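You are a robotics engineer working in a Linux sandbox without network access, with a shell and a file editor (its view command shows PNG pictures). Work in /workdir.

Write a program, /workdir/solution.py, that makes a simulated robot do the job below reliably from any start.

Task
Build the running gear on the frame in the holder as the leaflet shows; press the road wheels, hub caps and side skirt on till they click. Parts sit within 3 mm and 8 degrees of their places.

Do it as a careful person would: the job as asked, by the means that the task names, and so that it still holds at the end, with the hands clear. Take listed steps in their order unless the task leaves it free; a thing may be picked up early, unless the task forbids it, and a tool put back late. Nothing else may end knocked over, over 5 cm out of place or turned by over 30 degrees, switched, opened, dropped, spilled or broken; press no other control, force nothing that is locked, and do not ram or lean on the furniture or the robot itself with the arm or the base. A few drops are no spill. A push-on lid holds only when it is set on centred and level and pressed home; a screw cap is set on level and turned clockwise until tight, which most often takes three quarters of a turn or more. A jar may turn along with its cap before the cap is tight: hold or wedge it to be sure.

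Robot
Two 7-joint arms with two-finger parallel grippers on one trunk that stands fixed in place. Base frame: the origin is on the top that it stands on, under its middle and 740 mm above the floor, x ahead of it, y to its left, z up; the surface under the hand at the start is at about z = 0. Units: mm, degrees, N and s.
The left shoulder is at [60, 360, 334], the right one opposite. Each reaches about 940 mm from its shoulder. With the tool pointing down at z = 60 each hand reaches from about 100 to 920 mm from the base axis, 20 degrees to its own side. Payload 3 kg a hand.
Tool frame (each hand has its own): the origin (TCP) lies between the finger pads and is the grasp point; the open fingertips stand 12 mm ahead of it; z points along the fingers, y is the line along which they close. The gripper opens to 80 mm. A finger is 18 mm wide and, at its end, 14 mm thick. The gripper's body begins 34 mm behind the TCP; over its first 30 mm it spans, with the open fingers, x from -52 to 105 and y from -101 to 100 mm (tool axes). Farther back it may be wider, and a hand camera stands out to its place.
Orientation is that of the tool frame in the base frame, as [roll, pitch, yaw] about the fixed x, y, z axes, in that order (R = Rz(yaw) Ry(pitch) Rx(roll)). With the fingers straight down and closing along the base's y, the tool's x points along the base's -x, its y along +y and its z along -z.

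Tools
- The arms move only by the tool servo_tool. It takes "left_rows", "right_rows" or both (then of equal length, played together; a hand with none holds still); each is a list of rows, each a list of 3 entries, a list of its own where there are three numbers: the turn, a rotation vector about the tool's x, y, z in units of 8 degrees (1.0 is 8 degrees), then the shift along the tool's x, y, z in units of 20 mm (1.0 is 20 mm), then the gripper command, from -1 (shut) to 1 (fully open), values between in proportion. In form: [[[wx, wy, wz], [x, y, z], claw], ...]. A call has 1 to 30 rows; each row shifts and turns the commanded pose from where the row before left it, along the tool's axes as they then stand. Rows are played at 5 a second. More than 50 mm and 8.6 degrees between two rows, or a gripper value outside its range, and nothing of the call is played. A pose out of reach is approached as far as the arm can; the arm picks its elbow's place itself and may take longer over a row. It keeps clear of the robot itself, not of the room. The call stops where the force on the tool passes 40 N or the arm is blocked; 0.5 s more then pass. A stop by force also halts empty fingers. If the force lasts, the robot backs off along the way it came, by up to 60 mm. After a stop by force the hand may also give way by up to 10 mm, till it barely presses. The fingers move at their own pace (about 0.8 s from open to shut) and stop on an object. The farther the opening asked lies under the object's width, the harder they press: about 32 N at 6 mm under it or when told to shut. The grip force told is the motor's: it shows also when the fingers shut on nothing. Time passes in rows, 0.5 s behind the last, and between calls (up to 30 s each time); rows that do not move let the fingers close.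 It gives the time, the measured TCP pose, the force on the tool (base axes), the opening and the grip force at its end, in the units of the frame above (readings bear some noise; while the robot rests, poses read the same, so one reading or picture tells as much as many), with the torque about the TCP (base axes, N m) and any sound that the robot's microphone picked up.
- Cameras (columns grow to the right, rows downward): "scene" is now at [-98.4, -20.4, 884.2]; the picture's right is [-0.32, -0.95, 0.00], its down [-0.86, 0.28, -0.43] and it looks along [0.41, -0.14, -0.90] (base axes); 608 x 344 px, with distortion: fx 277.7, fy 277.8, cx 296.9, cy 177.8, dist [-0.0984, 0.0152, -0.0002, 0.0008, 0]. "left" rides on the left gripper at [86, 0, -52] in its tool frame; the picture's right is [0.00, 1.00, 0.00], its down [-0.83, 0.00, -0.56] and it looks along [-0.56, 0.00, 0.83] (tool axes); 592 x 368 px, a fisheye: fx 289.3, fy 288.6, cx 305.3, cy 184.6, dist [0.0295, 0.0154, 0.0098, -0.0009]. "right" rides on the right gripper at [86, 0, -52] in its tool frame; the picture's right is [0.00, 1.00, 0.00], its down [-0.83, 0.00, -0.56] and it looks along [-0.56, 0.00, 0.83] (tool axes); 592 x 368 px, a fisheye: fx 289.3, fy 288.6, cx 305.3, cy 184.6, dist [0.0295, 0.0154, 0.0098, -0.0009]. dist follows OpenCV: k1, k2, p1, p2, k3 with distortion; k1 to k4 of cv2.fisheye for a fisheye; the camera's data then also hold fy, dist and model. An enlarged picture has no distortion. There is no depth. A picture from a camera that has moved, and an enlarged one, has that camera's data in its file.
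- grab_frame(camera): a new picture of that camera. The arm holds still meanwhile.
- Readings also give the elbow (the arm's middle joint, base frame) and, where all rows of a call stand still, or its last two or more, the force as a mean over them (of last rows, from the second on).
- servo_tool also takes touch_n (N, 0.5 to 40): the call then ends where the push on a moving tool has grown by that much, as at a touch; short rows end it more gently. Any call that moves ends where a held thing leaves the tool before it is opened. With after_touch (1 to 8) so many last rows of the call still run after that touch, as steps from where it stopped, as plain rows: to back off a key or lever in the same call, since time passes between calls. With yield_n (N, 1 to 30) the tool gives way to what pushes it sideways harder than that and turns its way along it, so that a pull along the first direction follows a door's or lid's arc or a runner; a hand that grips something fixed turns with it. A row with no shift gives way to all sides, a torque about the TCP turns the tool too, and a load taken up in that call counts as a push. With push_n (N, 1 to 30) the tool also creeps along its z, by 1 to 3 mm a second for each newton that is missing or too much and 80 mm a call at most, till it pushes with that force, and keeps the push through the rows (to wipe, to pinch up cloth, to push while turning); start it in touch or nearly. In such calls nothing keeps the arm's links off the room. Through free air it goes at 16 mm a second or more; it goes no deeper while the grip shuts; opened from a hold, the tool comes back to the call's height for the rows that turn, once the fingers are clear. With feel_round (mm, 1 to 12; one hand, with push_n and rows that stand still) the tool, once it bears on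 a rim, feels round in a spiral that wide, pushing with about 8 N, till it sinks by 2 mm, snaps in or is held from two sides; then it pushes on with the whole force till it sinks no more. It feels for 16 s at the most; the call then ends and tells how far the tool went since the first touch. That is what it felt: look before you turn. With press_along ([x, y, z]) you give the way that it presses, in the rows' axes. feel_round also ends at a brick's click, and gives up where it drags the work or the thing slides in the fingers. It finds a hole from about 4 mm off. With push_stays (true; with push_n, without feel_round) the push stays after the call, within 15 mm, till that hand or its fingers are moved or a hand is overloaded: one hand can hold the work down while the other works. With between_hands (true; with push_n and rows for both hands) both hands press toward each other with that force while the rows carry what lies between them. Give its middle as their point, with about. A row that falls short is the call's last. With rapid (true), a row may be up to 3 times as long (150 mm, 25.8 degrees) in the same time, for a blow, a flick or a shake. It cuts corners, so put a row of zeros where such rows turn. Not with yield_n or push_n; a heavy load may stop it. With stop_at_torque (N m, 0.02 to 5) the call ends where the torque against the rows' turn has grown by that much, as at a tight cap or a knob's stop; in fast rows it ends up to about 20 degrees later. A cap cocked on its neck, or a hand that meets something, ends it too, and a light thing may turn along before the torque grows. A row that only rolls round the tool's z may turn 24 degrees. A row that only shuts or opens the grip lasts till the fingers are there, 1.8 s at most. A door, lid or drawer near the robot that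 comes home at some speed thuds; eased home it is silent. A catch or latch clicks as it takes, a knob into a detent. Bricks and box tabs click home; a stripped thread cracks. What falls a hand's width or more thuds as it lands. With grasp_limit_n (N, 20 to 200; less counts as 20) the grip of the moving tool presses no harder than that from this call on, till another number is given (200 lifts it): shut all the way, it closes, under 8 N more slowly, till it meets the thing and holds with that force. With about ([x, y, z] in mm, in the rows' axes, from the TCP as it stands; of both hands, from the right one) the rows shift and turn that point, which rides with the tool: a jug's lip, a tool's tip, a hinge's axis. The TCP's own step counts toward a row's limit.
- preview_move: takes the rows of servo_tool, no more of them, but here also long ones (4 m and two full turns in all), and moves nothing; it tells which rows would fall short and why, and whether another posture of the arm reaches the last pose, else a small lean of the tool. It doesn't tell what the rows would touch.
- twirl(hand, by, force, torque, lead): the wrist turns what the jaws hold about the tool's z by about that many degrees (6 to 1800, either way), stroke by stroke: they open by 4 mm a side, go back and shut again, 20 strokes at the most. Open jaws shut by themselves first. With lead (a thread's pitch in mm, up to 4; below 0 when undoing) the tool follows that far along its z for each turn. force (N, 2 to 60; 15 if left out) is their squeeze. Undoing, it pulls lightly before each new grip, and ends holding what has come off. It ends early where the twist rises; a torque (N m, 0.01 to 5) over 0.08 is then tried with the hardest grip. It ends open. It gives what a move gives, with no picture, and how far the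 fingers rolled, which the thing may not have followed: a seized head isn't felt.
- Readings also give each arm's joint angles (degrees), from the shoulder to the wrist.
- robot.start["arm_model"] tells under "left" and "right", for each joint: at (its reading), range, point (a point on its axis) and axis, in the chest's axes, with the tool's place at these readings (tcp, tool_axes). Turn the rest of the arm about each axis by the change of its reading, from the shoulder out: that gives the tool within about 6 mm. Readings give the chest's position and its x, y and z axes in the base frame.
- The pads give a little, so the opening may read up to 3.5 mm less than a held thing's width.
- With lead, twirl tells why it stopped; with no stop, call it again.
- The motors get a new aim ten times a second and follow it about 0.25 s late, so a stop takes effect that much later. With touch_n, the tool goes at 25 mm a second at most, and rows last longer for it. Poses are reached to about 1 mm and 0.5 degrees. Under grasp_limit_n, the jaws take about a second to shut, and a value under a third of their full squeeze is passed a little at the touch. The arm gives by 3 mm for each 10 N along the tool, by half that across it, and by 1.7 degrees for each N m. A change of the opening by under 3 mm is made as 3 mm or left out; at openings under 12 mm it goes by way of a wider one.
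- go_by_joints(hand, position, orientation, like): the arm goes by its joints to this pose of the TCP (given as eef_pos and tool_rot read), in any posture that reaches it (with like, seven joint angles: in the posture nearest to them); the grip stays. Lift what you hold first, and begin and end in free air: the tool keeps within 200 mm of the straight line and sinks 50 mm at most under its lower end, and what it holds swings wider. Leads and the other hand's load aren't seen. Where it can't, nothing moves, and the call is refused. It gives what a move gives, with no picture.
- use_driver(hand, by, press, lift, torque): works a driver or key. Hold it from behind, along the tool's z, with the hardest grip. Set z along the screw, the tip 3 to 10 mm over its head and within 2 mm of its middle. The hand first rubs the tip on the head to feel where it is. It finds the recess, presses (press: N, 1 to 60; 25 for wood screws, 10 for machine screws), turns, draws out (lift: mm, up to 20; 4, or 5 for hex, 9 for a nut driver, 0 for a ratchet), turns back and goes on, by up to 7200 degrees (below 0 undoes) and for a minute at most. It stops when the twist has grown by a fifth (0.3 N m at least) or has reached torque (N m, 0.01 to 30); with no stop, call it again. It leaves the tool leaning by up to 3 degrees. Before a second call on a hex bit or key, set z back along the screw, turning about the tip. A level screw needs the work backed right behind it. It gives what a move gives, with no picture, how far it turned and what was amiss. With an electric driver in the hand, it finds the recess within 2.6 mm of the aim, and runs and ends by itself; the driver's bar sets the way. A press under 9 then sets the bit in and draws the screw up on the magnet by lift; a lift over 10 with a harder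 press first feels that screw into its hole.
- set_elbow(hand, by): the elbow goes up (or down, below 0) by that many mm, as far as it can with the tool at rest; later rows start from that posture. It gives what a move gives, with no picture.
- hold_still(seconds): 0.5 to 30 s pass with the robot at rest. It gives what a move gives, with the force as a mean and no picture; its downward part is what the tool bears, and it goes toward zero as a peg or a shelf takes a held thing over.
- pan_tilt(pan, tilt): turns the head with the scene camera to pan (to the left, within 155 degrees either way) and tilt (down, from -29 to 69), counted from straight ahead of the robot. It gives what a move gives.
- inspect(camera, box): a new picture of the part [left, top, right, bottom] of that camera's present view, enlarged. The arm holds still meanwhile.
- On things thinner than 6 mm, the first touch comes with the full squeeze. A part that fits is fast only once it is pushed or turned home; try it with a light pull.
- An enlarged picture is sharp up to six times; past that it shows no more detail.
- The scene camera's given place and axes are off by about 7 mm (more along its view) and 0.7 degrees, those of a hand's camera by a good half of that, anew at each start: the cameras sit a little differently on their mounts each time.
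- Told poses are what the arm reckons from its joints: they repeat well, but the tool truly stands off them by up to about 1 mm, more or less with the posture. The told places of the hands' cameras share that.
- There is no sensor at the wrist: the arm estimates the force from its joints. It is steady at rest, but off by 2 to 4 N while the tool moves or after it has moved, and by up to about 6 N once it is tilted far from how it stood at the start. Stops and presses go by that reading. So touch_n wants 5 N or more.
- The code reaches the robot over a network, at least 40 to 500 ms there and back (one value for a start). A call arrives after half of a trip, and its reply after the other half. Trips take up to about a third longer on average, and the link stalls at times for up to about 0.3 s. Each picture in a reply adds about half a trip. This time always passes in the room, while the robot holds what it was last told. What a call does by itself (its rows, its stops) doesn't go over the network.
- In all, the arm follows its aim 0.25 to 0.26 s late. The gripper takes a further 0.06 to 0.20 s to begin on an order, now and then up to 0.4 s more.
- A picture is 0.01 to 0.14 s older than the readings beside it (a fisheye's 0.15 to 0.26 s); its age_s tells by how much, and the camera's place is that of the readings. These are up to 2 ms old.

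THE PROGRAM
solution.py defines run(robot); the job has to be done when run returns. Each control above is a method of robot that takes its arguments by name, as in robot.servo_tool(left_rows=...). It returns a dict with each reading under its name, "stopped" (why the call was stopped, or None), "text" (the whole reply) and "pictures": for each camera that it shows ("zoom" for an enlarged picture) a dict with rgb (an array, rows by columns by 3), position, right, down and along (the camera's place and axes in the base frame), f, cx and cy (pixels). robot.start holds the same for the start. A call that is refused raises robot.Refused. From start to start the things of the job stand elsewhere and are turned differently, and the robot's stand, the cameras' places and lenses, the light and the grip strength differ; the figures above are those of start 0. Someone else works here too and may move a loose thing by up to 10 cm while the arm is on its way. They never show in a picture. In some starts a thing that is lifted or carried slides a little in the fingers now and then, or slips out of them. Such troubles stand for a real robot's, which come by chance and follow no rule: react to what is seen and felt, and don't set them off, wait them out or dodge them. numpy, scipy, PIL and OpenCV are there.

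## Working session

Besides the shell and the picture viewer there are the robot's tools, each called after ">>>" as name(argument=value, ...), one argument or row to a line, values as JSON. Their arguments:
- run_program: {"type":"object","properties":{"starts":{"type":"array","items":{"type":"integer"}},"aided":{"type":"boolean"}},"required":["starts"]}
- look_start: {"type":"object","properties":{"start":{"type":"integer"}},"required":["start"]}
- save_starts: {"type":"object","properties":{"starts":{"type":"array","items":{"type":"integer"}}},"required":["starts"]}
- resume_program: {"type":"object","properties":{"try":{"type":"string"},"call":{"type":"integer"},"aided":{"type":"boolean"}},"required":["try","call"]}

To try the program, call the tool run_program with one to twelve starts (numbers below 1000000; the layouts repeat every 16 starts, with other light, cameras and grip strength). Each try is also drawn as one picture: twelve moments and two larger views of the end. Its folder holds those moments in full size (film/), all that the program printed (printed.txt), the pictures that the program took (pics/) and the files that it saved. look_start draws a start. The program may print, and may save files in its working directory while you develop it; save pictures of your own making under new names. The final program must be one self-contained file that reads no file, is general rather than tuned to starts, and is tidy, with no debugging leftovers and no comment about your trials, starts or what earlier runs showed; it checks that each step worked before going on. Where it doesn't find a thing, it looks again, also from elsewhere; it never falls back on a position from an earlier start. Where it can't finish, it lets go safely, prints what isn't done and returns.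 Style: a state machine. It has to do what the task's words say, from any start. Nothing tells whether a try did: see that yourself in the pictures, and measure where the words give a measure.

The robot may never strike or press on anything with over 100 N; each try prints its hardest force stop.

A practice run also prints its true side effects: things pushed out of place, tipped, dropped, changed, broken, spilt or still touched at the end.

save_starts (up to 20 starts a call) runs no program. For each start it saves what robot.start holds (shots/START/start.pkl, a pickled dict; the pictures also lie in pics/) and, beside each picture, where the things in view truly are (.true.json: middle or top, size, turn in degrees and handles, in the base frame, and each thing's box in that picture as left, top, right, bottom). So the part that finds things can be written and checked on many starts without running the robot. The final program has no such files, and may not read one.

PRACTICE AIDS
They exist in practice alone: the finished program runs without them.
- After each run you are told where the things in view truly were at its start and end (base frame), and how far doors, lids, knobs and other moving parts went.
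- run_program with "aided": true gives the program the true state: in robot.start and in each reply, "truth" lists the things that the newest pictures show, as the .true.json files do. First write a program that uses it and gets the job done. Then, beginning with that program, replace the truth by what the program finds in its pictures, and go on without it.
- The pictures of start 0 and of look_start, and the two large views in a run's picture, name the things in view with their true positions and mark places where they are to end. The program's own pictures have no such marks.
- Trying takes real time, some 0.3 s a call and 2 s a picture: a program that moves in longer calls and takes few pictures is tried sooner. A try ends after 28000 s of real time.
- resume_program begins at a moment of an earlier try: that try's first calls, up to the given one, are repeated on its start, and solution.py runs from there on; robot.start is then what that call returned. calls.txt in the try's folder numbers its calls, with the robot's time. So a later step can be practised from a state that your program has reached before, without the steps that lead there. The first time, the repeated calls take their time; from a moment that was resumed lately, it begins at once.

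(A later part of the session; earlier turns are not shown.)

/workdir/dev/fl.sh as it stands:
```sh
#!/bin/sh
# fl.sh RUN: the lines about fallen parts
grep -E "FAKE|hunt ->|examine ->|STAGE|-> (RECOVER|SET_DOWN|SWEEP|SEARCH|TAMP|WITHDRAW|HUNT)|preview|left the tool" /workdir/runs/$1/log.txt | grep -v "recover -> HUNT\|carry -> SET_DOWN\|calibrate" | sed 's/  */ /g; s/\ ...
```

```bash
cd /workdir; cat dev/src/c_parts.py; cat dev/src/a_geometry.py
```

```text
# ------------------------------------------------------------------ the kit

WHEEL_PINS = [(-11, y) for y in (-100, -60, -20, 20, 60, 100)]
IDLER_PIN, SPROCKET_PIN = (1, 139), (1, -139)
POSTS = [(29, 85), (29, -85)]
SKIRT_HOLES = [(9, 85), (9, -85)]
MAT_TOP, TRAY_FLOOR, PLATE_TOP = 2.0, 6.0, 13.0
WHEEL_PIN_TOP, END_PIN_TOP, POST_TOP = 26.2, 37.2, 42.0


@dataclass(eq=False)
class Kind:
    """The shape and looks of a thing.

    Its stencil names a channel and the distances from the outline at which that channel is
    high and at which it is low. Its turns are the yaws that the stencil can't tell apart.
    It counts as seen where the share `least` of its edges in view is found. Its rough edges
    are of use only once its pose is nearly known.
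    """
    name: str
    outline: np.ndarray
    height: float
    stencil: tuple
    edges: list
    turns: tuple = (0,)
    least: float = 0.72
    rough_edges: tuple = ()

    def __post_init__(self):
        self.width, self.length = np.ptp(self.outline[:, :2], axis=0)
        self.is_round = self.length < 1.1 * self.width

    def in_full(self):
        return replace(self, edges=[*self.edges, *self.rough_edges])

    def rise(self, tilt):
        """How far the thing stands above and below its middle when it is tilted."""
        return np.abs([np.sin(np.radians(tilt)), np.cos(np.radians(tilt))]) @ (self.width, self.height) / 2


@dataclass(eq=False)
class Part:
    """A loose part. One that has fallen is turned from its pose by the tilt, about y at its middle."""
    kind: Kind
    at: np.ndarray
    tilt: float = 0.0
    is_examined: bool = False

    def top(self):
        return self.at[2] + self.kind.height / 2 + self.kind.rise(self.tilt)


def flat(channel, contour, z):
    return Edge(channel, contour, ((0, z),))


def faces(channel, contour, *heights, slack=0.25):
    """A contour on a part's top, on its underside, or on both."""
    return [Edge(channel, contour, ((0, z),), facing=1 if z else -1, slack=slack) for z in heights]


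def swing_arm(pin):
    """The light arm that is moulded on the frame beside a road wheel's pin."""
    corners = [(8.5, -2.45, 0), (18.9, -2.45, 0), (18.9, 2.45, 0), (8.5, 2.45, 0)]
    corners = to_base(pose(*pin, yaw=40.3), corners)[:, :2]
    return np.vstack([segment(corners[i], corners[i + 1], 2) for i in range(3)])


def tooth(yaw):
    corners = [(12.1, -1.7, 0), (13.8, -1.4, 0), (13.8, 1.4, 0), (12.1, 1.7, 0)]
    corners = to_base(pose(yaw=yaw), corners)[:, :2]
    return np.vstack([segment(corners[i], corners[i + 1], 2) for i in range(3)])


def track_loop(thickness, spacing):
    """The track's inner face, or the loop that lies that thickness outside it."""
    pulleys = [(7, -139, 15), (7, 139, 15), (-5, 100, 17), (-5, -100, 17)]
    return belt([(x, y, radius + thickness) for x, y, radius in pulleys], spacing)


PLATE = rectangle(36.9, 164.8, 8)
FRAME = Kind('frame', PLATE, PLATE_TOP, ('tan', (-25, -15, -6), (5, 10, 18)), [
    flat('light', PLATE, PLATE_TOP),
    flat('light', np.vstack([swing_arm(pin) for pin in WHEEL_PINS]), 13.6),
    flat('light', np.vstack([circle(1.8, pin, 6) for pin in WHEEL_PINS]), WHEEL_PIN_TOP),
], turns=(0, 180))

WHEEL = Kind('road wheel', circle(16), 16, ('light', (-12, -9, -6), (-1.5,)), [
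    flat('light', circle(13.0), 16),
])

IDLER_SIDE = ((-1.2, 16), (0, 14.8), (0, 0.4), (-0.4, 0))
IDLER = Kind('idler', circle(14), 16, ('olive', (-8, -5, -2), (10, 14)), [
    Edge('dark', circle(14), IDLER_SIDE),
    flat('light', hollow(circle(3.25, count=24)), 16),
], rough_edges=(Edge('olive', circle(14), IDLER_SIDE),))

SPROCKET = Kind('sprocket', circle(14), 16, ('steel', (-7, -4), (10, 14)), [
    flat('light', hollow(circle(4.9, count=36)), 16),
    flat('light', np.vstack([tooth(yaw) for yaw in range(0, 360, 30)]), 15.6),
], turns=(-10, -5, 0, 5, 10, 15))

CAP_SIDE = ((-7, 11), (-3.5, 10.6), (0, 9.15), (0, 0))
CAP = Kind('hub cap', circle(7.5), 11, ('red', (-5, -2), (9,)), [Edge('red', circle(7.5), CAP_SIDE)])

TRACK = Kind('track', track_loop(4.5, 6), 18, ('dark', (-2.5,), (-20, 14)), [
    Edge('dark', hollow(track_loop(0, 4)), ((0, 18), (0, 0))),
    Edge('light', hollow(track_loop(0, 6)), ((0, 18),), is_crease=True),
], turns=(0, 180), least=0.6, rough_edges=(Edge('dark', track_loop(4.3, 3), ((0, 17), (0, 1))),))

SKIRT = Kind('side skirt', rectangle(17, 118, 5), 9, ('tan', (-3, -8), (7, 12)), [
    flat('light', rectangle(17, 118, 5), 9),
    flat('light', np.vstack([hollow(circle(3.75, hole, 20)) for hole in SKIRT_HOLES]), 9),
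], turns=(0, 180))

TRAY = Kind('tray', rectangle(85, 135, 4), 11, ('blue', (-3, -9), (3, 9)), [
    Edge('blue', rectangle(85, 135, 10), ((0, 11), (0, 4))),
], least=0.45)

# The leaflet is known by the foot of its face, which leans back.
LEAFLET_LEAN, LEAFLET_TOP = 0.53, 265
LEAFLET = Kind('leaflet', rectangle(30, 210, 10), 0, ('steel', (-2, -6, -12), (4, 8, 14)), [
    flat('steel', segment((-26, 200), (-26, -200), 8), 0),
])

# How the parts look when they may lie any way up. The last edges tell their two faces apart.
FALLEN = {
    WHEEL: replace(WHEEL, stencil=('dark', (-14, -10, -6), (8, 12)), edges=[
        Silhouette('dark', circle(16), ((-0.8, 16), (0, 15), (0, 1), (-0.8, 0)), slack=0.3),
        *faces('light', circle(13, count=32), 16, 0), *faces('any', circle(3.2, count=16), 0)]),
    IDLER: replace(IDLER, edges=[
        Silhouette('any', circle(14), IDLER_SIDE, slack=0.3),
        *faces('any', circle(3.25, count=16), 16, 0), *faces('any', circle(10.7, count=16), 16)]),
    SPROCKET: replace(SPROCKET, edges=[
        Silhouette('any', circle(13.3), ((0, 16), (0, 0)), slack=0.45),
        *faces('any', circle(4.9, count=32), 16, 0),
        *faces('light', hollow(circle(5.55, count=40)), 0, slack=0.08)]),
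    CAP: replace(CAP, edges=[
        Silhouette('red', circle(7.5), CAP_SIDE, slack=0.3), *faces('any', circle(2.8, count=16), 0)]),
    TRACK: replace(TRACK, edges=[replace(edge, slack=0.4) for edge in TRACK.in_full().edges]),
    SKIRT: replace(SKIRT, stencil=('tan', (-6, -12), (7, 12)), edges=[
        Silhouette('any', SKIRT.outline, ((0, 9), (0, 0)), slack=0.3),
        *faces('light', SKIRT.edges[1].contour, 9, 0), *faces('any', rectangle(4, 60, 8), 9, slack=2)]),
}


# ------------------------------------------------------------------ finding things

def likely_places(view, kind, area, floor, count):
    """The best few poses of the kind's stencil within the area, taken to lie on that floor."""
    step = 1.5 if kind.is_round else 3.0
    channel, highs, lows = kind.stencil
    image, shown, places = view.plan(channel, area, floor + kind.height, step)
    if not shown.any():
        return []
    image = cv2.GaussianBlur(np.where(shown, image, np.median(image[shown])), (0, 0), 0.7)
    half = int((np.hypot(kind.width, kind.length) / 2 + 1.5 * max(lows)) / step) + 2
    yaws = [0] if kind.is_round else range(-90, 270 if kind is TRACK else 90, 3)
    scores = []
    for yaw in yaws:
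        kernel = np.zeros((2 * half + 1, 2 * half + 1), np.float32)
        for distances, sign in ((highs, 1), (lows, -1)):
            points = np.vstack([raised(grown(kind.outline, by), 0) for by in distances])
            cells = np.rint(to_base(pose(yaw=yaw), points)[:, :2] / step).astype(int) + half
            np.add.at(kernel, tuple(cells.T), sign / len(cells))
        scores.append(cv2.filter2D(image, -1, kernel, borderType=cv2.BORDER_REPLICATE))
    score, turn, found = np.max(scores, 0), np.argmax(scores, 0), []
    while len(found) < count and score.max() > 0.15:
        cell = np.unravel_index(score.argmax(), score.shape)
        found.append(pose(*places[cell], floor, yaws[turn[cell]]))
        score[np.linalg.norm(places - places[cell], axis=-1) < 0.8 * kind.width] = 0
    return found


def lowered(view, kind, at, floor):
    """The pose on that floor at which the thing's top shows where it does at `at`."""
    x, y, _ = along_ray(view, at[:3] + (0, 0, kind.height), floor + kind.height)
    return pose(x, y, floor, *at[3:])


def fit_thing(view, kind, guess, spread, span, turns=None, arrange=lambda values: values):
    """The best of the fits that begin at the guess, turned each way that it may lie."""
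    reaches = (2, 1, 0.5, 0.3) if kind.is_round else (5, 3, 1.5, 0.8, 0.5)
    spread = np.multiply(spread, [1, 1, 1, len(kind.turns) > 1 or not kind.is_round, 1, 1])
    fits = [adjust([view], kind.edges, guess + pose(yaw=turn), spread, span, reaches, arrange)
            for turn in turns or kind.turns]
    return max(fits, key=lambda fit: fit[1])


def find(views, kind, area, floor_at, count):
    """Poses of the things of a kind that lie in the area, the best seen first."""
    found, spread = [], (20, 20, 0.2 if kind.is_round else 0, 6, 0, 0)
    for view in views:
        for place in likely_places(view, kind, area, MAT_TOP, count):
            guess = lowered(view, kind, place, floor_at(place))
            at, support, in_view = fit_thing(view, kind, guess, spread, 5 if kind.is_round else 12)
            if support > kind.least and in_view > 0.4:
                found.append((support + 0.2 * in_view, at))
    kept = []
    for _, at in sorted(found, key=lambda fit: -fit[0]):
        if all(apart(at, other) > 0.7 * kind.length for other in kept):
            kept.append(at)
    return kept


def find_fallen(views, kind, place):
    """The part that views from several sides show near the place, whichever way up, or None."""
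    def arrange(values):
        middle = pose(z=kind.height / 2)
        return composed(composed(values * (1, 1, 1, 1, 0, 1), middle + pose(pitch=values[4])), -middle)

    def fit(guess, span):
        spread = 20, 20, 15, 30, 30, 0 if kind.is_round else 10
        return adjust(views, FALLEN[kind].edges, guess, spread, span, (6, 4, 3, 2, 1, 0.6), arrange)

    def worth(fit):
        (_, _, z, _, tilt, roll), support, in_view = fit
        lowest = z + kind.height / 2 - kind.rise(tilt) - kind.length / 2 * abs(np.sin(np.radians(roll)))
        return (support - 0.4) * in_view - max(0, place[2] - 3 - lowest) / 200

    turns = (0, 45, 90, 135) if kind.is_round else (0, 180)
    tilts = range(-170, 180, 45) if kind.is_round else [0] if kind is TRACK else range(-80, 81, 40)
    heights = [5] if kind.is_round else [0, 12, 24]
    found = max((fit(place + pose(z=z, yaw=turn, pitch=tilt), 25)
                 for turn, tilt, z in product(turns, tilts, heights)), key=worth)
    nudges = [sign * nudge for nudge in np.diag([4, 8, 6, 2, 12, 4]) for sign in (1, -1)]
    for nudge in [] if kind.is_round else 2 * nudges:
        found = max(found, fit(found[0] + nudge, 0), key=worth)
    if kind.is_round or abs(found[0][4]) > 60:
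        found = max(found, fit(found[0] + pose(pitch=180), 0), key=worth)
    values, support, in_view = found
    if support < FALLEN[kind].least - 0.1 or in_view < 0.25:
        return None
    at, tilt = values * (1, 1, 1, 1, 0, 1), wrapped(values[4])
    if abs(wrapped(tilt, 180)) < 8:
        at[3], tilt = 0 if kind.is_round else at[3], 180.0 * (abs(tilt) > 90)
    return Part(kind, at, tilt, is_examined=True)


def colour_cast(view, frame):
    """The camera's colour cast, as the frame's plate shows it."""
    pixels = view.project(to_base(frame, raised(grown(PLATE, -12), PLATE_TOP)))
    shades = view.sample(view.shade(), pixels[None, view.shows(pixels)])[0]
    return view.cast + np.median(shades, 0) - PLATE_SHADE


def calibrate(pictures, frame, frame_spread, mount_spread):
    """Fits the frame's pose and the camera's mount error to pictures of the bare frame."""
    views = [View(picture) for picture in pictures]

    def arrange(values):
        for view in views:
            view.remount(values[6:])
        return values[:6]

    prior, spread = np.r_[frame, np.zeros(6)], np.r_[frame_spread, mount_spread]
    fits = [adjust(views, FRAME.edges, prior, spread, span, (5, 4, 3, 2, 1, 0.5, 0.5), arrange)
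            for span in (0, 6, 10, 15, 25)]
    values, support, _ = max(fits, key=lambda fit: fit[1])
    arrange(values)
    cast = np.mean([colour_cast(view, values[:6]) for view in views], 0)
    return values[:6], values[6:], cast, support
"""Builds the running gear of a model tank on the side frame in its holder.

The order is the leaflet's: road wheels, idler and sprocket, hub caps, track, side skirt.
Units are mm, degrees and N. A pose is (x, y, z, yaw, pitch, roll) in the base frame.
A part's origin is the middle of its underside. The frame's origin lies on the table under
its middle, with y toward its front and x toward its posts.
"""
from collections import Counter
from dataclasses import dataclass, replace
from enum import Enum, auto
from functools import cache
from itertools import islice, product

import cv2
import numpy as np
from scipy.linalg import null_space
from scipy.spatial.transform import Rotation


# ------------------------------------------------------------------ geometry

def pose(x=0.0, y=0.0, z=0.0, yaw=0.0, pitch=0.0, roll=0.0):
    return np.array([x, y, z, yaw, pitch, roll], float)


def rotation(at):
    return Rotation.from_euler('ZYX', at[3:], degrees=True).as_matrix()


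def wrapped(angle, period=360.0):
    return (angle + period / 2) % period - period / 2


def pose_of(position, matrix, near_yaw):
    yaw, pitch, roll = Rotation.from_matrix(matrix).as_euler('ZYX', degrees=True)
    return pose(*position, near_yaw + wrapped(yaw - near_yaw), pitch, roll)


def to_base(at, points):
    return np.asarray(points, float) @ rotation(at).T + at[:3]


def to_local(at, points):
    return (np.asarray(points, float) - at[:3]) @ rotation(at)


def composed(first, second):
    """The base pose of what stands at `second` as seen from `first`."""
    matrix = rotation(first) @ rotation(second)
    return pose_of(to_base(first, second[:3]), matrix, first[3] + second[3])


def inverted(at):
    return pose_of(to_local(at, np.zeros(3)), rotation(at).T, -at[3])


def at_height(at, z):
    return pose(at[0], at[1], z, *at[3:])


def apart(first, second):
    return float(np.hypot(first[0] - second[0], first[1] - second[1]))


# A contour is an array of rows (x, y, nx, ny): points with their outward normals.

def circle(radius, centre=(0, 0), count=48, between=(0, 360)):
    angles = np.radians(between[0] + (np.arange(count) + 0.5) / count * (between[1] - between[0]))
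    normals = np.column_stack([np.cos(angles), np.sin(angles)])
    return np.hstack([centre + radius * normals, normals])


def segment(start, end, spacing):
    """A straight side; its outside lies to the right of the way from start to end."""
    start, way = np.asarray(start, float), np.subtract(end, start)
    length = np.hypot(*way)
    count = max(2, round(length / spacing))
    points = start + (np.arange(count)[:, None] + 0.5) / count * way
    return np.hstack([points, np.tile([way[1] / length, -way[0] / length], (count, 1))])


def rectangle(half_x, half_y, spacing):
    corners = [(half_x, -half_y), (half_x, half_y), (-half_x, half_y), (-half_x, -half_y)]
    return np.vstack([segment(corners[i - 1], corners[i], spacing) for i in range(4)])


def belt(pulleys, spacing):
    """The taut loop round circles (x, y, radius) that are listed anticlockwise."""
    headings = []
    for (x0, y0, r0), (x1, y1, r1) in zip(pulleys, pulleys[1:] + pulleys[:1]):
        spread = np.arccos((r0 - r1) / np.hypot(x1 - x0, y1 - y0))
        headings.append(np.arctan2(y1 - y0, x1 - x0) - spread)
    pieces = []
    for i, (x, y, radius) in enumerate(pulleys):
        wrap = (headings[i] - headings[i - 1]) % (2 * np.pi)
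        between = np.degrees([headings[i - 1], headings[i - 1] + wrap])
        pieces.append(circle(radius, (x, y), max(1, round(2 * wrap * radius / spacing)), between))
        normal = np.array([np.cos(headings[i]), np.sin(headings[i])])
        x1, y1, r1 = pulleys[(i + 1) % len(pulleys)]
        pieces.append(segment((x, y) + radius * normal, (x1, y1) + r1 * normal, spacing))
    return np.vstack(pieces)


def hollow(contour):
    return contour * [1, 1, -1, -1]


def grown(contour, by):
    return np.hstack([contour[:, :2] + by * contour[:, 2:], contour[:, 2:]])


def raised(contour, z):
    return np.column_stack([contour[:, :2], np.broadcast_to(z, len(contour))])
```

```bash
cd /workdir; cat dev/src/b_vision.py; cat dev/tumble.py; cat dev/dbg.py; cat /tmp/cfg.py
```

```text
# ------------------------------------------------------------------ pictures

# Shades are pairs (log R/G, log B/G): a middle and a width, with the plate balanced to PLATE_SHADE.
PLATE_SHADE = np.array([0.05, -0.15])
SHADES = {
    'tan': ((0.06, -0.24), 0.10),
    'olive': ((-0.19, -0.29), 0.14),
    'steel': ((-0.03, 0.05), 0.14),
    'blue': ((-0.40, 0.62), 0.25),
    'red': ((0.55, 0.10), (0.25, 0.8)),
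}
DEEPEST_SHADE = (0.55, 0.62)


class View:
    """A picture with its camera, corrected by that camera's mount error and colour cast."""

    def __init__(self, picture, mount=np.zeros(6), cast=np.zeros(2)):
        self.picture, self.cast, self.channels = picture, cast, {}
        self.colour = cv2.GaussianBlur(picture['rgb'].astype(np.float32), (0, 0), 0.6)
        self.size = np.array(self.colour.shape[1::-1])
        self.focal = np.array([picture['f'], picture.get('fy', picture['f'])])
        self.centre = np.array([picture['cx'], picture['cy']])
        self.remount(mount)

    def remount(self, mount):
        axes = np.array([self.picture[name] for name in ('right', 'down', 'along')], float)
        self.origin = self.picture['position'] + mount[:3] @ axes
        self.axes = rotation(mount) @ axes

    def project(self, points):
        """Pixels of base points; those behind the lens land far outside the picture."""
        x, y, z = np.moveaxis((points - self.origin) @ self.axes.T, -1, 0)
        lens = self.picture.get('dist')
        if self.picture.get('model') == 'fisheye':
            radius = np.hypot(x, y) + 1e-9
            angle = np.minimum(np.arctan2(radius, z), 1.5)
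            gain = angle * np.polyval([*lens[::-1], 1], angle ** 2) / radius
            u, v = x * gain, y * gain
        else:
            u, v = x / np.maximum(z, 1e-3), y / np.maximum(z, 1e-3)
            if lens is not None:
                k1, k2, p1, p2, k3 = lens
                square = np.minimum(u * u + v * v, 3.0)
                gain = np.polyval([k3, k2, k1, 1], square)
                u, v = (u * gain + 2 * p1 * u * v + p2 * (square + 2 * u * u),
                        v * gain + 2 * p2 * u * v + p1 * (square + 2 * v * v))
        return np.stack([u, v], -1) * self.focal + self.centre

    def shows(self, pixels, margin=4):
        return ((pixels > margin) & (pixels < self.size - 1 - margin)).all(-1)

    def shade(self):
        logs = np.log(cv2.GaussianBlur(self.colour, (0, 0), 0.8) + 6)
        return logs[..., [0, 2]] - logs[..., [1]] - self.cast.astype(np.float32)

    def channel(self, name):
        """An image that drops by about 1 where one leaves a region of that name.

        The one named 'any' has three layers, and changes by about 1 at any clear edge.
        """
        if name not in self.channels:
            if name in SHADES:
                middle, width = SHADES[name]
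                offset = (np.minimum(self.shade(), DEEPEST_SHADE) - middle) / width
                image = np.exp(-0.5 * (offset ** 2).sum(-1))
            elif name == 'any':
                image = np.log(self.colour + 6) / 0.5
            else:
                image = np.log(self.colour.mean(-1) + 6) / (0.35 if name == 'light' else -0.35)
            self.channels[name] = image.astype(np.float32)
        return self.channels[name]

    @staticmethod
    def sample(image, pixels):
        pixels = np.clip(pixels, -1e4, 1e4).astype(np.float32)
        return cv2.remap(image, pixels, None, cv2.INTER_LINEAR, borderMode=cv2.BORDER_REPLICATE)

    def plan(self, name, area, z, step):
        """A channel as seen from straight above over area (x0, x1, y0, y1) at height z."""
        x, y = np.meshgrid(np.arange(*area[:2], step), np.arange(*area[2:], step), indexing='ij')
        pixels = self.project(np.stack([x, y, np.full(x.shape, z)], -1))
        return self.sample(self.channel(name), pixels), self.shows(pixels), np.stack([x, y], -1)


class Change:
    """What a fixed camera's views show now and didn't show at first, but for some known balls."""

    def __init__(self, views, first_views, balls):
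        self.pairs, self.balls, self.origin = list(zip(views, first_views)), balls, views[0].origin

    def plan(self, name, area, z, step):
        total, count = 0, 0
        for now, first in self.pairs:
            image, shown, places = now.plan(name, area, z, step)
            total, count = total + shown * (image - first.plan(name, area, z, step)[0]), count + shown
        for middle, radius in self.balls:
            total[np.linalg.norm(places - along_ray(self, middle, z)[:2], axis=-1) < radius] = 0
        return (total / np.maximum(count, 1)).astype(np.float32), count > 0, places


def along_ray(view, point, z):
    """The point at the height z that the view shows in the same place."""
    return point + (point - view.origin) * (z - point[2]) / (point[2] - view.origin[2])


@dataclass
class Edge:
    """A level contour of a part, swept along a convex profile of (outward, height) corners.

    It shows from above, or from below if it faces down. A crease lies between a top and a wall,
    and shows only where the wall faces the eye. The slack is how true it is to the real part.
    """
    channel: str
    contour: np.ndarray
    profile: tuple
    is_crease: bool = False
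    facing: int = 1
    slack: float = 0.12

    def seen_from(self, eye):
        """The points that show, in the part's frame, with the ways along the edge and outward."""
        out, z = np.array(self.profile, float).T
        toward = ((eye[:2] - self.contour[:, :2]) * self.contour[:, 2:]).sum(1)
        corner = np.argmax((out - toward[:, None]) / np.maximum(eye[2] - z, 1), axis=1)
        shown = (toward > 0.2 * eye[2]) | (not self.is_crease)
        shown &= self.facing * (eye[2] - z[0]) > 0.2 * np.linalg.norm(eye)
        points = raised(grown(self.contour, out[corner, None]), z[corner])[shown]
        outward = raised(self.contour[shown, 2:], 0.0)
        return points, np.cross(outward, [0, 0, 1]), outward


class Silhouette(Edge):
    """The outline of a convex body, from whichever side it is seen."""

    def seen_from(self, eye):
        corners = np.vstack([raised(grown(self.contour, out), z) for out, z in self.profile])
        ahead = (corners - eye).mean(0, keepdims=True)
        spots = (corners - eye) @ null_space(ahead) / ((corners - eye) @ ahead.T)
        ring = cv2.convexHull(spots.astype(np.float32), returnPoints=False)[:, 0]
        ring = np.append(ring, ring[0])
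        run = np.cumsum(np.linalg.norm(spots[ring] - spots[np.roll(ring, 1)], axis=1))
        marks = np.linspace(0, run[-1], len(self.contour), endpoint=False)
        points = np.column_stack([np.interp(marks, run, values) for values in corners[ring].T])
        return points, np.roll(points, 1, 0) - np.roll(points, -1, 0), points - corners.mean(0)


class Tracing:
    """Where a picture shows one edge of a part that is taken to stand at a given pose."""

    def __init__(self, view, edge, at):
        points, along, outward = edge.seen_from(to_local(at, view.origin))
        shown = view.shows(view.project(to_base(at, points)))
        self.view, self.edge, self.points = view, edge, points[shown]
        along, outward = (view.project(to_base(at, self.points + 0.1 * way[shown])) - self.pixels(at)
                          for way in (along, outward))
        self.along = along / np.linalg.norm(along, axis=1, keepdims=True)
        normals = self.along[:, ::-1] * [1, -1]
        self.normals = normals * np.sign((normals * outward).sum(1, keepdims=True))
        self.scale = view.focal[0] / np.linalg.norm(to_base(at, self.points) - view.origin, axis=1)

    def pixels(self, at):
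        return self.view.project(to_base(at, self.points))

    def contrast(self, pixels, span):
        """How much the channel drops across the edge at each of the pixels, from 0 to 1."""
        image, step = self.view.channel(self.edge.channel), (self.normals * span[:, None])[:, None]
        drop = self.view.sample(image, pixels - step) - self.view.sample(image, pixels + step)
        return np.clip(np.linalg.norm(drop, axis=-1) if image.ndim == 3 else drop, 0, 1)

    def follow(self, at, reach):
        """Finds the sharpest fitting edge within reach (mm) of each point."""
        start, limit = self.pixels(at), np.maximum(reach * self.scale, 1.6)
        offsets = np.arange(-np.ceil(limit.max()) - 1.5, np.ceil(limit.max()) + 1.6, 0.5)
        line = start[:, None] + offsets[:, None] * self.normals[:, None]
        colours = sum(self.view.sample(self.view.colour, line + side * self.along[:, None])
                      for side in (-1, 0, 1))
        slope = np.linalg.norm(colours[:, 2:] - colours[:, :-2], axis=-1)
        before, here, after = slope[:, :-2], slope[:, 1:-1], slope[:, 2:]
        offsets, line = offsets[2:-2], line[:, 2:-2]
        contrast = self.contrast(line, np.clip(0.3 * self.scale, 1.7, 3.0))
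        nearness = np.clip(1.5 - np.abs(offsets) / limit[:, None], 0, 1)
        worth = (here >= before) & (here > after) & (nearness > 0.5)
        worth = worth * contrast * nearness * np.sqrt(here)
        best = np.arange(len(start)), worth.argmax(1)
        bend = np.minimum(before - 2 * here + after, -1e-6)[best]
        offset = offsets[best[1]] + 0.25 * np.clip((before - after)[best] / bend, -1, 1)
        self.targets = start + offset[:, None] * self.normals
        self.trust = (worth[best] > 0) * np.clip(4 * contrast[best] - 0.6, 0, 1)
        return self

    def misfit(self, at):
        """The distance of each point from its edge, in units of the expected error."""
        miss = ((self.pixels(at) - self.targets) * self.normals).sum(1)
        return miss / np.hypot(0.35, self.edge.slack * self.scale)


def tracings(view, edges, at):
    every = (Tracing(view, edge, at) for edge in edges)
    return [tracing for tracing in every if len(tracing.points)]


def best_shift(view, edges, at, span):
    """The pose within span (mm) of `at`, at its height and turn, where the edges fit best."""
    ticks, step = np.linspace(-span, span, 21, retstep=True)
    shifts = np.stack(np.meshgrid(ticks, ticks, [0.0]), -1).reshape(-1, 3)
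    score = -1e-3 * np.linalg.norm(shifts, axis=1)
    for tracing in tracings(view, edges, at):
        pixels = view.project(to_base(at, tracing.points)[:, None] + shifts)
        score += tracing.contrast(pixels, np.maximum(0.7 * step * tracing.scale, 1.5)).sum(0)
    return at + pose(*shifts[np.argmax(score)])


def adjust(views, edges, prior, spread, span, reaches, arrange=lambda values: values):
    """Fits values, which `arrange` turns into a pose, so that the edges meet the pictures.

    Each picture is first searched within span (mm); then the edges are followed within each
    of the reaches in turn. Values with a spread of 0 stay at their prior. Returns the values,
    the share of the points in view that lie on an edge, and the share that is in view.
    """
    values, free = np.array(prior, float), np.flatnonzero(spread)
    weight = 1 / np.square(np.asarray(spread, float)[free])
    for reach in reaches:
        at, traced = arrange(values), []
        for view in views:
            start = best_shift(view, edges, at, span) if span else at
            traced += [tracing.follow(start, reach) for tracing in tracings(view, edges, start)]
        if not traced:
            return values, 0.0, 0.0

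        def misfits(trial):
            trial_at = arrange(trial)
            return np.concatenate([tracing.misfit(trial_at) for tracing in traced])

        misfit, trust = misfits(values), np.concatenate([tracing.trust for tracing in traced])
        nudges = 0.01 * np.eye(len(values))[free]
        slopes = np.column_stack([(misfits(values + nudge) - misfit) / 0.01 for nudge in nudges])
        change = np.zeros(len(free))
        for tolerance in np.geomspace(5 * (reach + span), 2.5, 8):
            say = trust / (1 + ((misfit + slopes @ change) / tolerance) ** 2) ** 2
            weighted = slopes.T * say * min(1, 30 / len(say))
            pull = weighted @ misfit + weight * (values - prior)[free]
            change = -np.linalg.solve(weighted @ slopes + np.diag(weight), pull)
        values[free] += change
        span = 0
    arrange(values)
    support = np.mean(trust * (np.abs(misfit + slopes @ change) < 2.5))
    return values, support, len(trust) / len(views) / sum(len(edge.contour) for edge in edges)


# ---- development: made-up tumbles
import random as _rd
_carry = Job.carry
_done = set()
def _tumble(self):
    if not _done: _rd.seed(int(abs(self.robot.start['left_eef_pos'][0]) * 10) + SEED)
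    arm, kind = self.arm, self.seat.kind
    if self.plan.purpose is not Purpose.SEAT or self.seat.name in _done: return _carry(self)
    _done.add(self.seat.name)
    if _rd.random() > CHANCE(kind): return _carry(self)
    goal = self.plan.hand(self.plan.goal); u = _rd.choice([1, _rd.random(), _rd.random(), _rd.random()])
    at = pose(*(arm.aim[:2] * (1 - u) + goal[:2] * u + [_rd.uniform(-12, 12), _rd.uniform(-12, 12)]), 75 if kind.is_round else 83, goal[3])
    self.travel(arm, at, at[2], rest=0)
    if kind.is_round: arm.go(at + pose(z=8, pitch=_rd.choice([0, 25, 50, 50, 65]) * (u < 1 or 0.5), yaw=_rd.uniform(-30, 30)))
    else: arm.go(at + pose(yaw=_rd.uniform(-8, 8), roll=_rd.choice([0, 0, 12, -12])))
    arm.grip(75)
    arm.go(at_height(at, 120), rest=3); arm.grip(0)
    _l(f"      FAKE tumble {kind.name} from {at}")
    return State.RECOVER
Job.carry = _tumble
_ff = find_fallen; _EX = []; _JOB = []
_ex = Job.examine
def _examine(self):
    _JOB[:] = [self]; return _ex(self)
Job.examine = _examine
def find_fallen(views, kind, place):
    p = _ff(views, kind, place); job = _JOB[0]
    r = job.robot.grab_frame(camera=next(a.name for a in job.arms if not a.is_parked))
    if 'truth' in r:
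        T = r['truth']; T = T.get('things', T) if isinstance(T, dict) else T
        t = min((t for t in T if kind.name.split()[-1] in t['name']), key=lambda t: apart(t['centre'], place), default=None)
        if t: _l(f"      FAKE truth {np.array(t['centre']) - (0, 0, kind.height / 2)} yaw {t['yaw'] + 90} tilt {t['tilt']}")
        a = next(a for a in job.arms if not a.is_parked)
        _EX.append(dict(kind=kind.name, place=place, truth=t, views=[v.picture for v in views], mount=a.mount, cast=a.cast, frame=job.table.frame))
        _pk.dump(_EX, open('exams.pkl', 'wb'))
    return p


# ---- development logging
import pickle as _pk
_LOG = open('log.txt', 'w')
def _l(*a): print(*a, file=_LOG, flush=True)
np.set_printoptions(suppress=True, precision=1, linewidth=250)
_NOW = [0.0]; _N = [0]
class _Rob:
    def __init__(s, r): s._r = r; s.start = r.start; s.Refused = r.Refused
    def __getattr__(s, n):
        f = getattr(s._r, n)
        def g(**k):
            r = f(**k); _N[0] += 1
            _NOW[0] = r.get('time', _NOW[0])
            if n == 'servo_tool':
                side = 'left' if 'left_rows' in k else 'right'
                opt = {a: b for a, b in k.items() if 'rows' not in a}
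                if r['stopped'] or r.get('heard') or opt:
                    _l(f"      #{_N[0]} {opt} pos {np.array(r[side+'_eef_pos'])} F {np.array(r[side+'_force'])} gap {r[side+'_finger_gap']} heard {r.get('heard')} stop {str(r['stopped'])[:110]}")
            if n == 'servo_tool' and abs(r[side + '_elbow'][1]) > 500: _l(f"      #{_N[0]} ELBOW {side} {r[side + '_elbow']} hand {r[side + '_eef_pos']}")
            if n == 'go_by_joints' and (r['stopped'] or r.get('heard')): _l(f"      #{_N[0]} joints {k['hand']} stop {str(r['stopped'])[:100]} heard {r.get('heard')}")
            if n == 'preview_move' and 'every row is in reach' not in r['text']: _l('      preview', r['text'][:200])
            return r
        return g
def _wrap(name):
    f = getattr(Job, name)
    def g(self):
        n0 = _N[0]; r = f(self); p = self.plan
        x = ''
        if name == 'choose' and p: x = f"{self.seat.name if self.seat else ''} {p.purpose.name} {p.arm.name} part {p.part.at[:4]} start {p.start()} open {p.opening:.0f} room {p.room:.1f} end {p.hand(p.goal)} tilt {p.part.tilt:.0f}>{p.tilt:.0f}"
        elif name == 'hunt': x = ' '.join(str(q[:4]) for q in self.suspects)
        elif name == 'examine': x = ' '.join(f'{q.kind.name} {q.at} tilt {q.tilt:.0f}' for q in self.table.loose if q.is_examined)
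        elif name in ('search', 'approach', 'recover', 'sweep'): x = ' '.join(f"{q.kind.name[:4]}{q.at[:3 if q.kind.is_round else 4]}" for q in (self.table.loose if name == 'search' else self.fresh))
        elif name == 'calibrate': x = f"{[(a.frame, a.mount) for a in self.arms]} leaflet {self.table.leaflet}"
        elif p: x = f"at {p.arm.at} gap {p.arm.gap} tw {int(p.arm.is_twisted)}" + (f" part-seat {(composed(p.arm.at, self.held) - self.seat_pose())[:3]}" if self.held is not None else '')
        _l(f"{_NOW[0]:6.1f} #{n0}-{_N[0]} {name} -> {r.name} {x}")
        return r
    setattr(Job, name, g)
for _s in State:
    if hasattr(Job, _s.name.lower()): _wrap(_s.name.lower())
_fit = fit_thing
def fit_thing(view, kind, guess, spread, span, *a):
    r = _fit(view, kind, guess, spread, span, *a)
    if a: _l(f"      fit {kind.name} guess {guess} -> {np.round(r[0], 2).tolist()} sup {r[1]:.2f} inview {r[2]:.2f}")
    return r
def run(robot):
    job = Job(_Rob(robot))
    try: job.run()
    finally: _pk.dump({a.name: (a.frame, a.mount, a.cast) for a in job.arms} | {'scene': (job.table.frame, job.head_mount, job.head_cast)}, open('cal.pkl', 'wb'))

SEED = 2
CHANCE = lambda kind: 0.1 if kind is WHEEL else 0.25 if kind.is_round else 1
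```

```bash
cd /workdir; for s in 48 52 55 58; do echo == $s; dev/fl.sh 030_start$s 220 | awk '/tumble track/{p=1} p' | head -24; done; echo == 54;  dev/fl.sh 030_start54 200 | head -70
```

```text
== 48
 FAKE tumble track from [332 -73 83 -90 0 0 ]
 824 #454-459 hunt -> EXAMINE [322 -122 2 0 ] [364 -141 13 0 ] [322 -77 2 0 ] [244 -61 2 178.3]
 FAKE truth [324 -122 9] yaw 0 tilt 16
 837 #459-466 examine -> CHOOSE track [324 -120 8 -0 -0 0.1] tilt -8
 837 #466-466 choose -> SEARCH track SEAT left part [244 -61 2 178.3] start [242 -117 16 -271 0 0 ] open 69 room 19 end [373 -53 28 -90 0 0 ] tilt 0>0
 850 #471-471 choose -> SEARCH track SEAT left part [244 -61 2 178.3] start [242 -117 16 -271 0 0 ] open 69 room 19 end [373 -53 28 -90 0 0 ] tilt 0>0
 850 #474-474 choose -> SEARCH track SEAT left part [244 -61 2 178.3] start [242 -117 16 -271 0 0 ] open 69 room 19 end [373 -53 28 -90 0 0 ] tilt 0>0
 850 #477-477 choose -> SEARCH track SEAT left part [244 -61 2 178.3] start [242 -117 16 -271 0 0 ] open 69 room 19 end [373 -53 28 -90 0 0 ] tilt 0>0
 850 #480-480 choose -> SEARCH track SEAT left part [244 -61 2 178.3] start [242 -117 16 -271 0 0 ] open 69 room 19 end [373 -53 28 -90 0 0 ] tilt 0>0
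 850 #483-483 choose -> SEARCH track SEAT left part [244 -61 2 178.3] start [242 -117 16 -271 0 0 ] open 69 room 19 end [373 -53 28 -90 0 0 ] tilt 0>0
== 52
 FAKE tumble track from [349 16 83 -90 0 0 ]
 745 #396-401 hunt -> EXAMINE [325 -40 2 6 ] [223 -34 2 24 ] [193 31 2 24 ] [198 -12 2 203.4]
 FAKE truth [324 -38 16] yaw 6 tilt 36
 760 #401-408 examine -> CHOOSE track [324 -37 15 5 -0 0.1] tilt -34
 760 #408-409 choose -> APPROACH track STAGE right part [324 -37 15 5.6] start [333 -131 53 95 -0 -0 ] open 69 room 5 end [241 -164 41 90 0 25 ] tilt -34>9
 777 #410-414 grasp -> RECOVER at [333 -131 53 95 0 0.1] gap 0 tw 0
 785 #416-421 hunt -> EXAMINE [223 -34 2 24 ] [316 -37 2 3 ] [373 -7 13 0 ] [324 -37 15 5.6]
 FAKE truth [318 -39 8] yaw 2 tilt 14
 800 #421-428 examine -> EXAMINE 
 FAKE truth [318 -39 8] yaw 2 tilt 14
 821 #428-435 examine -> CHOOSE track [319 -37 8 1 -0 -0.3] tilt 0
 821 #435-435 choose -> SEARCH track STAGE right part [324 -37 15 5.6] start [333 -131 53 95 -0 -0 ] open 69 room 5 end [241 -164 41 90 0 25 ] tilt -34>9
 834 #440-440 choose -> SEARCH track STAGE right part [324 -37 15 5.6] start [333 -131 53 95 -0 -0 ] open 69 room 5 end [241 -164 41 90 0 25 ] tilt -34>9
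 834 #443-443 choose -> SEARCH track STAGE right part [324 -37 15 5.6] start [333 -131 53 95 -0 -0 ] open 69 room 5 end [241 -164 41 90 0 25 ] tilt -34>9
 834 #446-446 choose -> SEARCH track STAGE right part [324 -37 15 5.6] start [333 -131 53 95 -0 -0 ] open 69 room 5 end [241 -164 41 90 0 25 ] tilt -34>9
 834 #449-449 choose -> SEARCH track STAGE right part [324 -37 15 5.6] start [333 -131 53 95 -0 -0 ] open 69 room 5 end [241 -164 41 90 0 25 ] tilt -34>9
 834 #452-452 choose -> SEARCH track STAGE right part [324 -37 15 5.6] start [333 -131 53 95 -0 -0 ] open 69 room 5 end [241 -164 41 90 0 25 ] tilt -34>9
== 55
 FAKE tumble track from [361 73 83 -90 0 0 ]
 526 #319-324 hunt -> EXAMINE [331 26 2 0 ] [331 -18 2 0 ] [331 71 2 0 ] [237 -7 2 194.3]
 FAKE truth [332 26 16] yaw 2 tilt 36
 539 #324-331 examine -> CHOOSE track [331 26 15 1 -0 0.1] tilt -34
 552 #331-334 choose -> APPROACH track STAGE right part [331 26 15 1.4] start [333 -68 53 91 -0 -0 ] open 69 room 10 end [241 -115 41 90 0 25 ] tilt -34>9
 564 #335-340 grasp -> RECOVER at [333 -68 53 91 0 0.1] gap 0 tw 0
 571 #342-347 hunt -> EXAMINE [319 26 2 0 ] [373 44 13 0 ] [241 26 2 15 ] [331 26 15 1.4]
 FAKE truth [320 28 8] yaw -1 tilt 14
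 585 #347-354 examine -> CHOOSE track [318 27 8 -0 -0 0.4] tilt -12
 585 #354-354 choose -> SEARCH track STAGE right part [331 26 15 1.4] start [333 -68 53 91 -0 -0 ] open 69 room 10 end [241 -115 41 90 0 25 ] tilt -34>9
 596 #359-359 choose -> SEARCH track STAGE right part [331 26 15 1.4] start [333 -68 53 91 -0 -0 ] open 69 room 10 end [241 -115 41 90 0 25 ] tilt -34>9
 596 #362-362 choose -> SEARCH track STAGE right part [331 26 15 1.4] start [333 -68 53 91 -0 -0 ] open 69 room 10 end [241 -115 41 90 0 25 ] tilt -34>9
 596 #365-365 choose -> SEARCH track STAGE right part [331 26 15 1.4] start [333 -68 53 91 -0 -0 ] open 69 room 10 end [241 -115 41 90 0 25 ] tilt -34>9
 596 #368-368 choose -> SEARCH track STAGE right part [331 26 15 1.4] start [333 -68 53 91 -0 -0 ] open 69 room 10 end [241 -115 41 90 0 25 ] tilt -34>9
 596 #371-371 choose -> SEARCH track STAGE right part [331 26 15 1.4] start [333 -68 53 91 -0 -0 ] open 69 room 10 end [241 -115 41 90 0 25 ] tilt -34>9
== 58
 FAKE tumble track from [309 -40 83 90 0 0 ]
 672 #399-404 hunt -> EXAMINE [274 15 2 0 ] [316 -11 13 0 ] [274 -29 2 0 ] [120 71 2 175.3]
 FAKE truth [275 17 8] yaw 0 tilt 14
 685 #404-411 examine -> CHOOSE track [276 15 8 0 -0 -0.3] tilt 0
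 685 #411-411 choose -> SEARCH track SEAT right part [120 71 2 175.3] start [125 127 16 265 0 0 ] open 69 room 29 end [323 -66 28 90 0 0 ] tilt 0>0
 697 #416-416 choose -> SEARCH track SEAT right part [120 71 2 175.3] start [125 127 16 265 0 0 ] open 69 room 29 end [323 -66 28 90 0 0 ] tilt 0>0
 697 #419-419 choose -> SEARCH track SEAT right part [120 71 2 175.3] start [125 127 16 265 0 0 ] open 69 room 29 end [323 -66 28 90 0 0 ] tilt 0>0
 697 #422-422 choose -> SEARCH track SEAT right part [120 71 2 175.3] start [125 127 16 265 0 0 ] open 69 room 29 end [323 -66 28 90 0 0 ] tilt 0>0
 697 #425-425 choose -> SEARCH track SEAT right part [120 71 2 175.3] start [125 127 16 265 0 0 ] open 69 room 29 end [323 -66 28 90 0 0 ] tilt 0>0
 697 #428-428 choose -> SEARCH track SEAT right part [120 71 2 175.3] start [125 127 16 265 0 0 ] open 69 room 29 end [323 -66 28 90 0 0 ] tilt 0>0
== 54
 FAKE tumble hub cap from [301 -339 75 -90 0 0 ]
 457 #261-266 hunt -> EXAMINE [299 -325 6 0 ] [382 349 6 0 ] [364 373 6 0 ] [291 -365 5 0 ]
 FAKE truth [302 -327 5.5] yaw 198 tilt 180
 473 #266-273 examine -> CHOOSE hub cap [302 -327 5 0 -0 0 ] tilt 180
 488 #273-276 choose -> APPROACH rear hub cap STAGE right part [302 -327 5 0 ] start [308 -329 21 165 -32 0 ] open 31 room 13 end [354 -450 18 90 48 -0 ] tilt 180>100
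 518 #283-289 set_down -> HUNT at [354 -449 74 89 47 -0 ] gap 22 tw 0
 526 #289-294 hunt -> EXAMINE [358 -452 2 0 ] [297 -350 6 0 ] [382 349 6 0 ] [354 -464 9 -32.9]
 FAKE truth [360 -455 1.5] yaw 90 tilt 90
 541 #294-301 examine -> CHOOSE hub cap [359 -452 2 89 0 0 ] tilt 94
 541 #301-302 choose -> APPROACH rear hub cap STAGE right part [359 -452 2 89.7] start [359 -444 15 89 48 0 ] open 31 room 6 end [361 -484 19 180 -32 0 ] tilt 94>14
 576 #308-314 set_down -> HUNT at [361 -484 75 179 -31 0 ] gap 22 tw 0
 583 #314-319 hunt -> EXAMINE [355 -481 2 0 ] [297 -350 6 0 ] [382 349 6 0 ] [349 -484 8 180 ]
 598 #319-326 examine -> CHOOSE hub cap [356 -483 0 0 -0 0 ] tilt 180
 598 #326-327 choose -> APPROACH rear hub cap STAGE right part [356 -483 0 0 ] start [362 -485 16 165 -32 0 ] open 31 room 6 end [354 -450 18 90 48 -0 ] tilt 180>100
 639 #338-344 set_down -> HUNT at [354 -450 74 89 48 -0.1] gap 22 tw 0
 648 #344-349 hunt -> EXAMINE [344 -454 2 0 ] [297 -350 6 0 ] [382 349 6 0 ] [354 -464 9 -32.9]
 FAKE truth [347 -457 2.5] yaw 90 tilt 90
 662 #349-356 examine -> CHOOSE hub cap [346 -456 2 88 -0 0 ] tilt -87
 662 #356-357 choose -> APPROACH rear hub cap STAGE right part [346 -456 2 88.2] start [346 -458 16 88 -12 0 ] open 31 room 29 end [354 -453 16 90 48 0 ] tilt -87>27
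 700 #366-372 set_down -> HUNT at [354 -453 75 90 47 -0.1] gap 23 tw 1
 709 #372-377 hunt -> EXAMINE [350 -451 2 0 ] [297 -350 6 0 ] [382 349 6 0 ] [354 -464 7 90 ]
 FAKE truth [354 -455 0.5] yaw 50 tilt 0
 723 #377-384 examine -> CHOOSE hub cap [353 -454 1 0 -0 0 ] tilt 0
 FAKE tumble track from [385 -54 83 90 0 0 ]
 799 #420-425 hunt -> EXAMINE [390 4 13 0 ] [214 -28 2 0 ] [166 1 2 0 ] [201 5 2 179.6]
 FAKE truth [378 3 38] yaw -1 tilt 11
 814 #425-432 examine -> CHOOSE track [377 3 37 -1 -0 -1.9] tilt -11
 814 #432-433 choose -> APPROACH track STAGE left part [377 3 37 -1.1] start [377 4 66 -91 -1 -0 ] open 69 room 22 end [253 -9 31 -90 0 -11 ] tilt -11>0
 833 #434-439 grasp -> RECOVER at [377 4 67 -90 -1 -0.1] gap 0 tw 0
 841 #441-446 hunt -> EXAMINE [373 -1 13 3 ] [375 -45 13 3 ] [370 60 13 0 ] [377 3 37 -1.1]
 FAKE truth [372 3 28] yaw 0 tilt 5
 856 #446-453 examine -> CHOOSE track [371 3 28 -0 -0 -5.7] tilt 0
 FAKE tumble side skirt from [396 -25 83 90 0 0 ]
 955 #504-509 hunt -> EXAMINE [547 -25 2 -3 ] [469 -25 2 0 ] [376 -10 13 0 ] [469 -25 2 0.1]
 FAKE truth [390 -11 36.5] yaw 2 tilt 20
 970 #509-516 examine -> EXAMINE 
 FAKE truth [390 -11 36.5] yaw 2 tilt 20
 994 #516-523 examine -> CHOOSE side skirt [432 9 21 180 0 -0.1] tilt 72
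1015 #523-528 choose -> APPROACH side skirt STAGE left part [432 9 21 180.1] start [432 -61 49 -89 0 -4 ] open 50 room 8 end [228 -137 38 -115 0 -25 ] tilt 72>47
1026 #529-533 grasp -> RECOVER at [433 -61 59 -90 0 -4.1] gap 50 tw 0
1034 #535-540 hunt -> EXAMINE [547 -25 2 -3 ] [469 -25 2 0 ] [544 -55 2 -3 ] [432 9 21 180.1]
 FAKE truth [387 -12 36.5] yaw 1 tilt 18
1049 #540-547 examine -> EXAMINE 
 FAKE truth [387 -12 36.5] yaw 1 tilt 18
1073 #547-554 examine -> CHOOSE side skirt [432 15 21 0 -0 0.1] tilt -72
1092 #554-557 choose -> APPROACH side skirt STAGE left part [432 15 21 0.1] start [432 -55 49 -89 0 -4 ] open 50 room 8 end [228 -137 38 -115 0 -25 ] tilt -72>47
1109 #558-567 grasp -> RECOVER at [433 -55 50 -90 0 -4.1] gap 0 tw 0
1117 #569-574 hunt -> EXAMINE [379 -13 13 0 ] [547 -25 2 -3 ] [469 -25 2 0 ] [432 15 21 0.1]
 FAKE truth [378 -11 31.5] yaw -3 tilt 1
1132 #574-581 examine -> CHOOSE side skirt [387 -7 57 -1 0 -2.9] tilt -106
1150 #581-584 choose -> APPROACH side skirt STAGE left part [387 -7 57 -1.3] start [385 -76 88 -91 -2 0 ] open 50 room 30 end [228 -107 40 -115 0 -25 ] tilt -106>81
1161 #585-589 grasp -> RECOVER at [385 -76 88 -91 -2 -0.1] gap 0 tw 0
1169 #591-596 hunt -> EXAMINE [379 -13 13 0 ] [547 -25 2 -3 ] [469 -25 2 0 ] [387 -7 57 -1.3]
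 FAKE truth [378 -11 31.5] yaw -3 tilt 1
1183 #596-603 examine -> EXAMINE 
 FAKE truth [378 -11 31.5] yaw -3 tilt 1
1212 #603-612 examine -> EXAMINE 
 FAKE truth [378 -11 31.5] yaw -3 tilt 1
1236 #612-619 examine -> CHOOSE side skirt [432 13 21 0 -0 0.2] tilt -72
1254 #619-622 choose -> APPROACH side skirt STAGE left part [432 13 21 0.1] start [432 -57 49 -89 0 -4 ] open 50 room 7 end [228 -137 38 -115 0 -25 ] tilt -72>47
1265 #623-627 grasp -> RECOVER at [433 -57 49 -89 0 -3.9] gap 0 tw 0
1273 #629-634 hunt -> EXAMINE [379 -13 13 0 ] [547 -25 2 -3 ] [469 -25 2 0 ] [432 13 21 0.1]
 FAKE truth [377 -11 31.5] yaw -2 tilt 1
1288 #634-641 examine -> EXAMINE 
 FAKE truth [377 -11 31.5] yaw -2 tilt 1
1317 #641-650 examine -> EXAMINE 
 FAKE truth [377 -11 31.5] yaw -2 tilt 1
1341 #650-657 examine -> CHOOSE side skirt [432 -27 21 180 0 -0.1] tilt 72
1341 #657-658 choose -> APPROACH side skirt STAGE right part [432 -27 21 180.1] start [432 43 49 90 -0 -0 ] open 50 room 5 end [228 118 38 115 0 25 ] tilt 72>47
1364 #659-664 grasp -> RECOVER at [432 43 52 90 0 0.2] gap 0 tw 0
```

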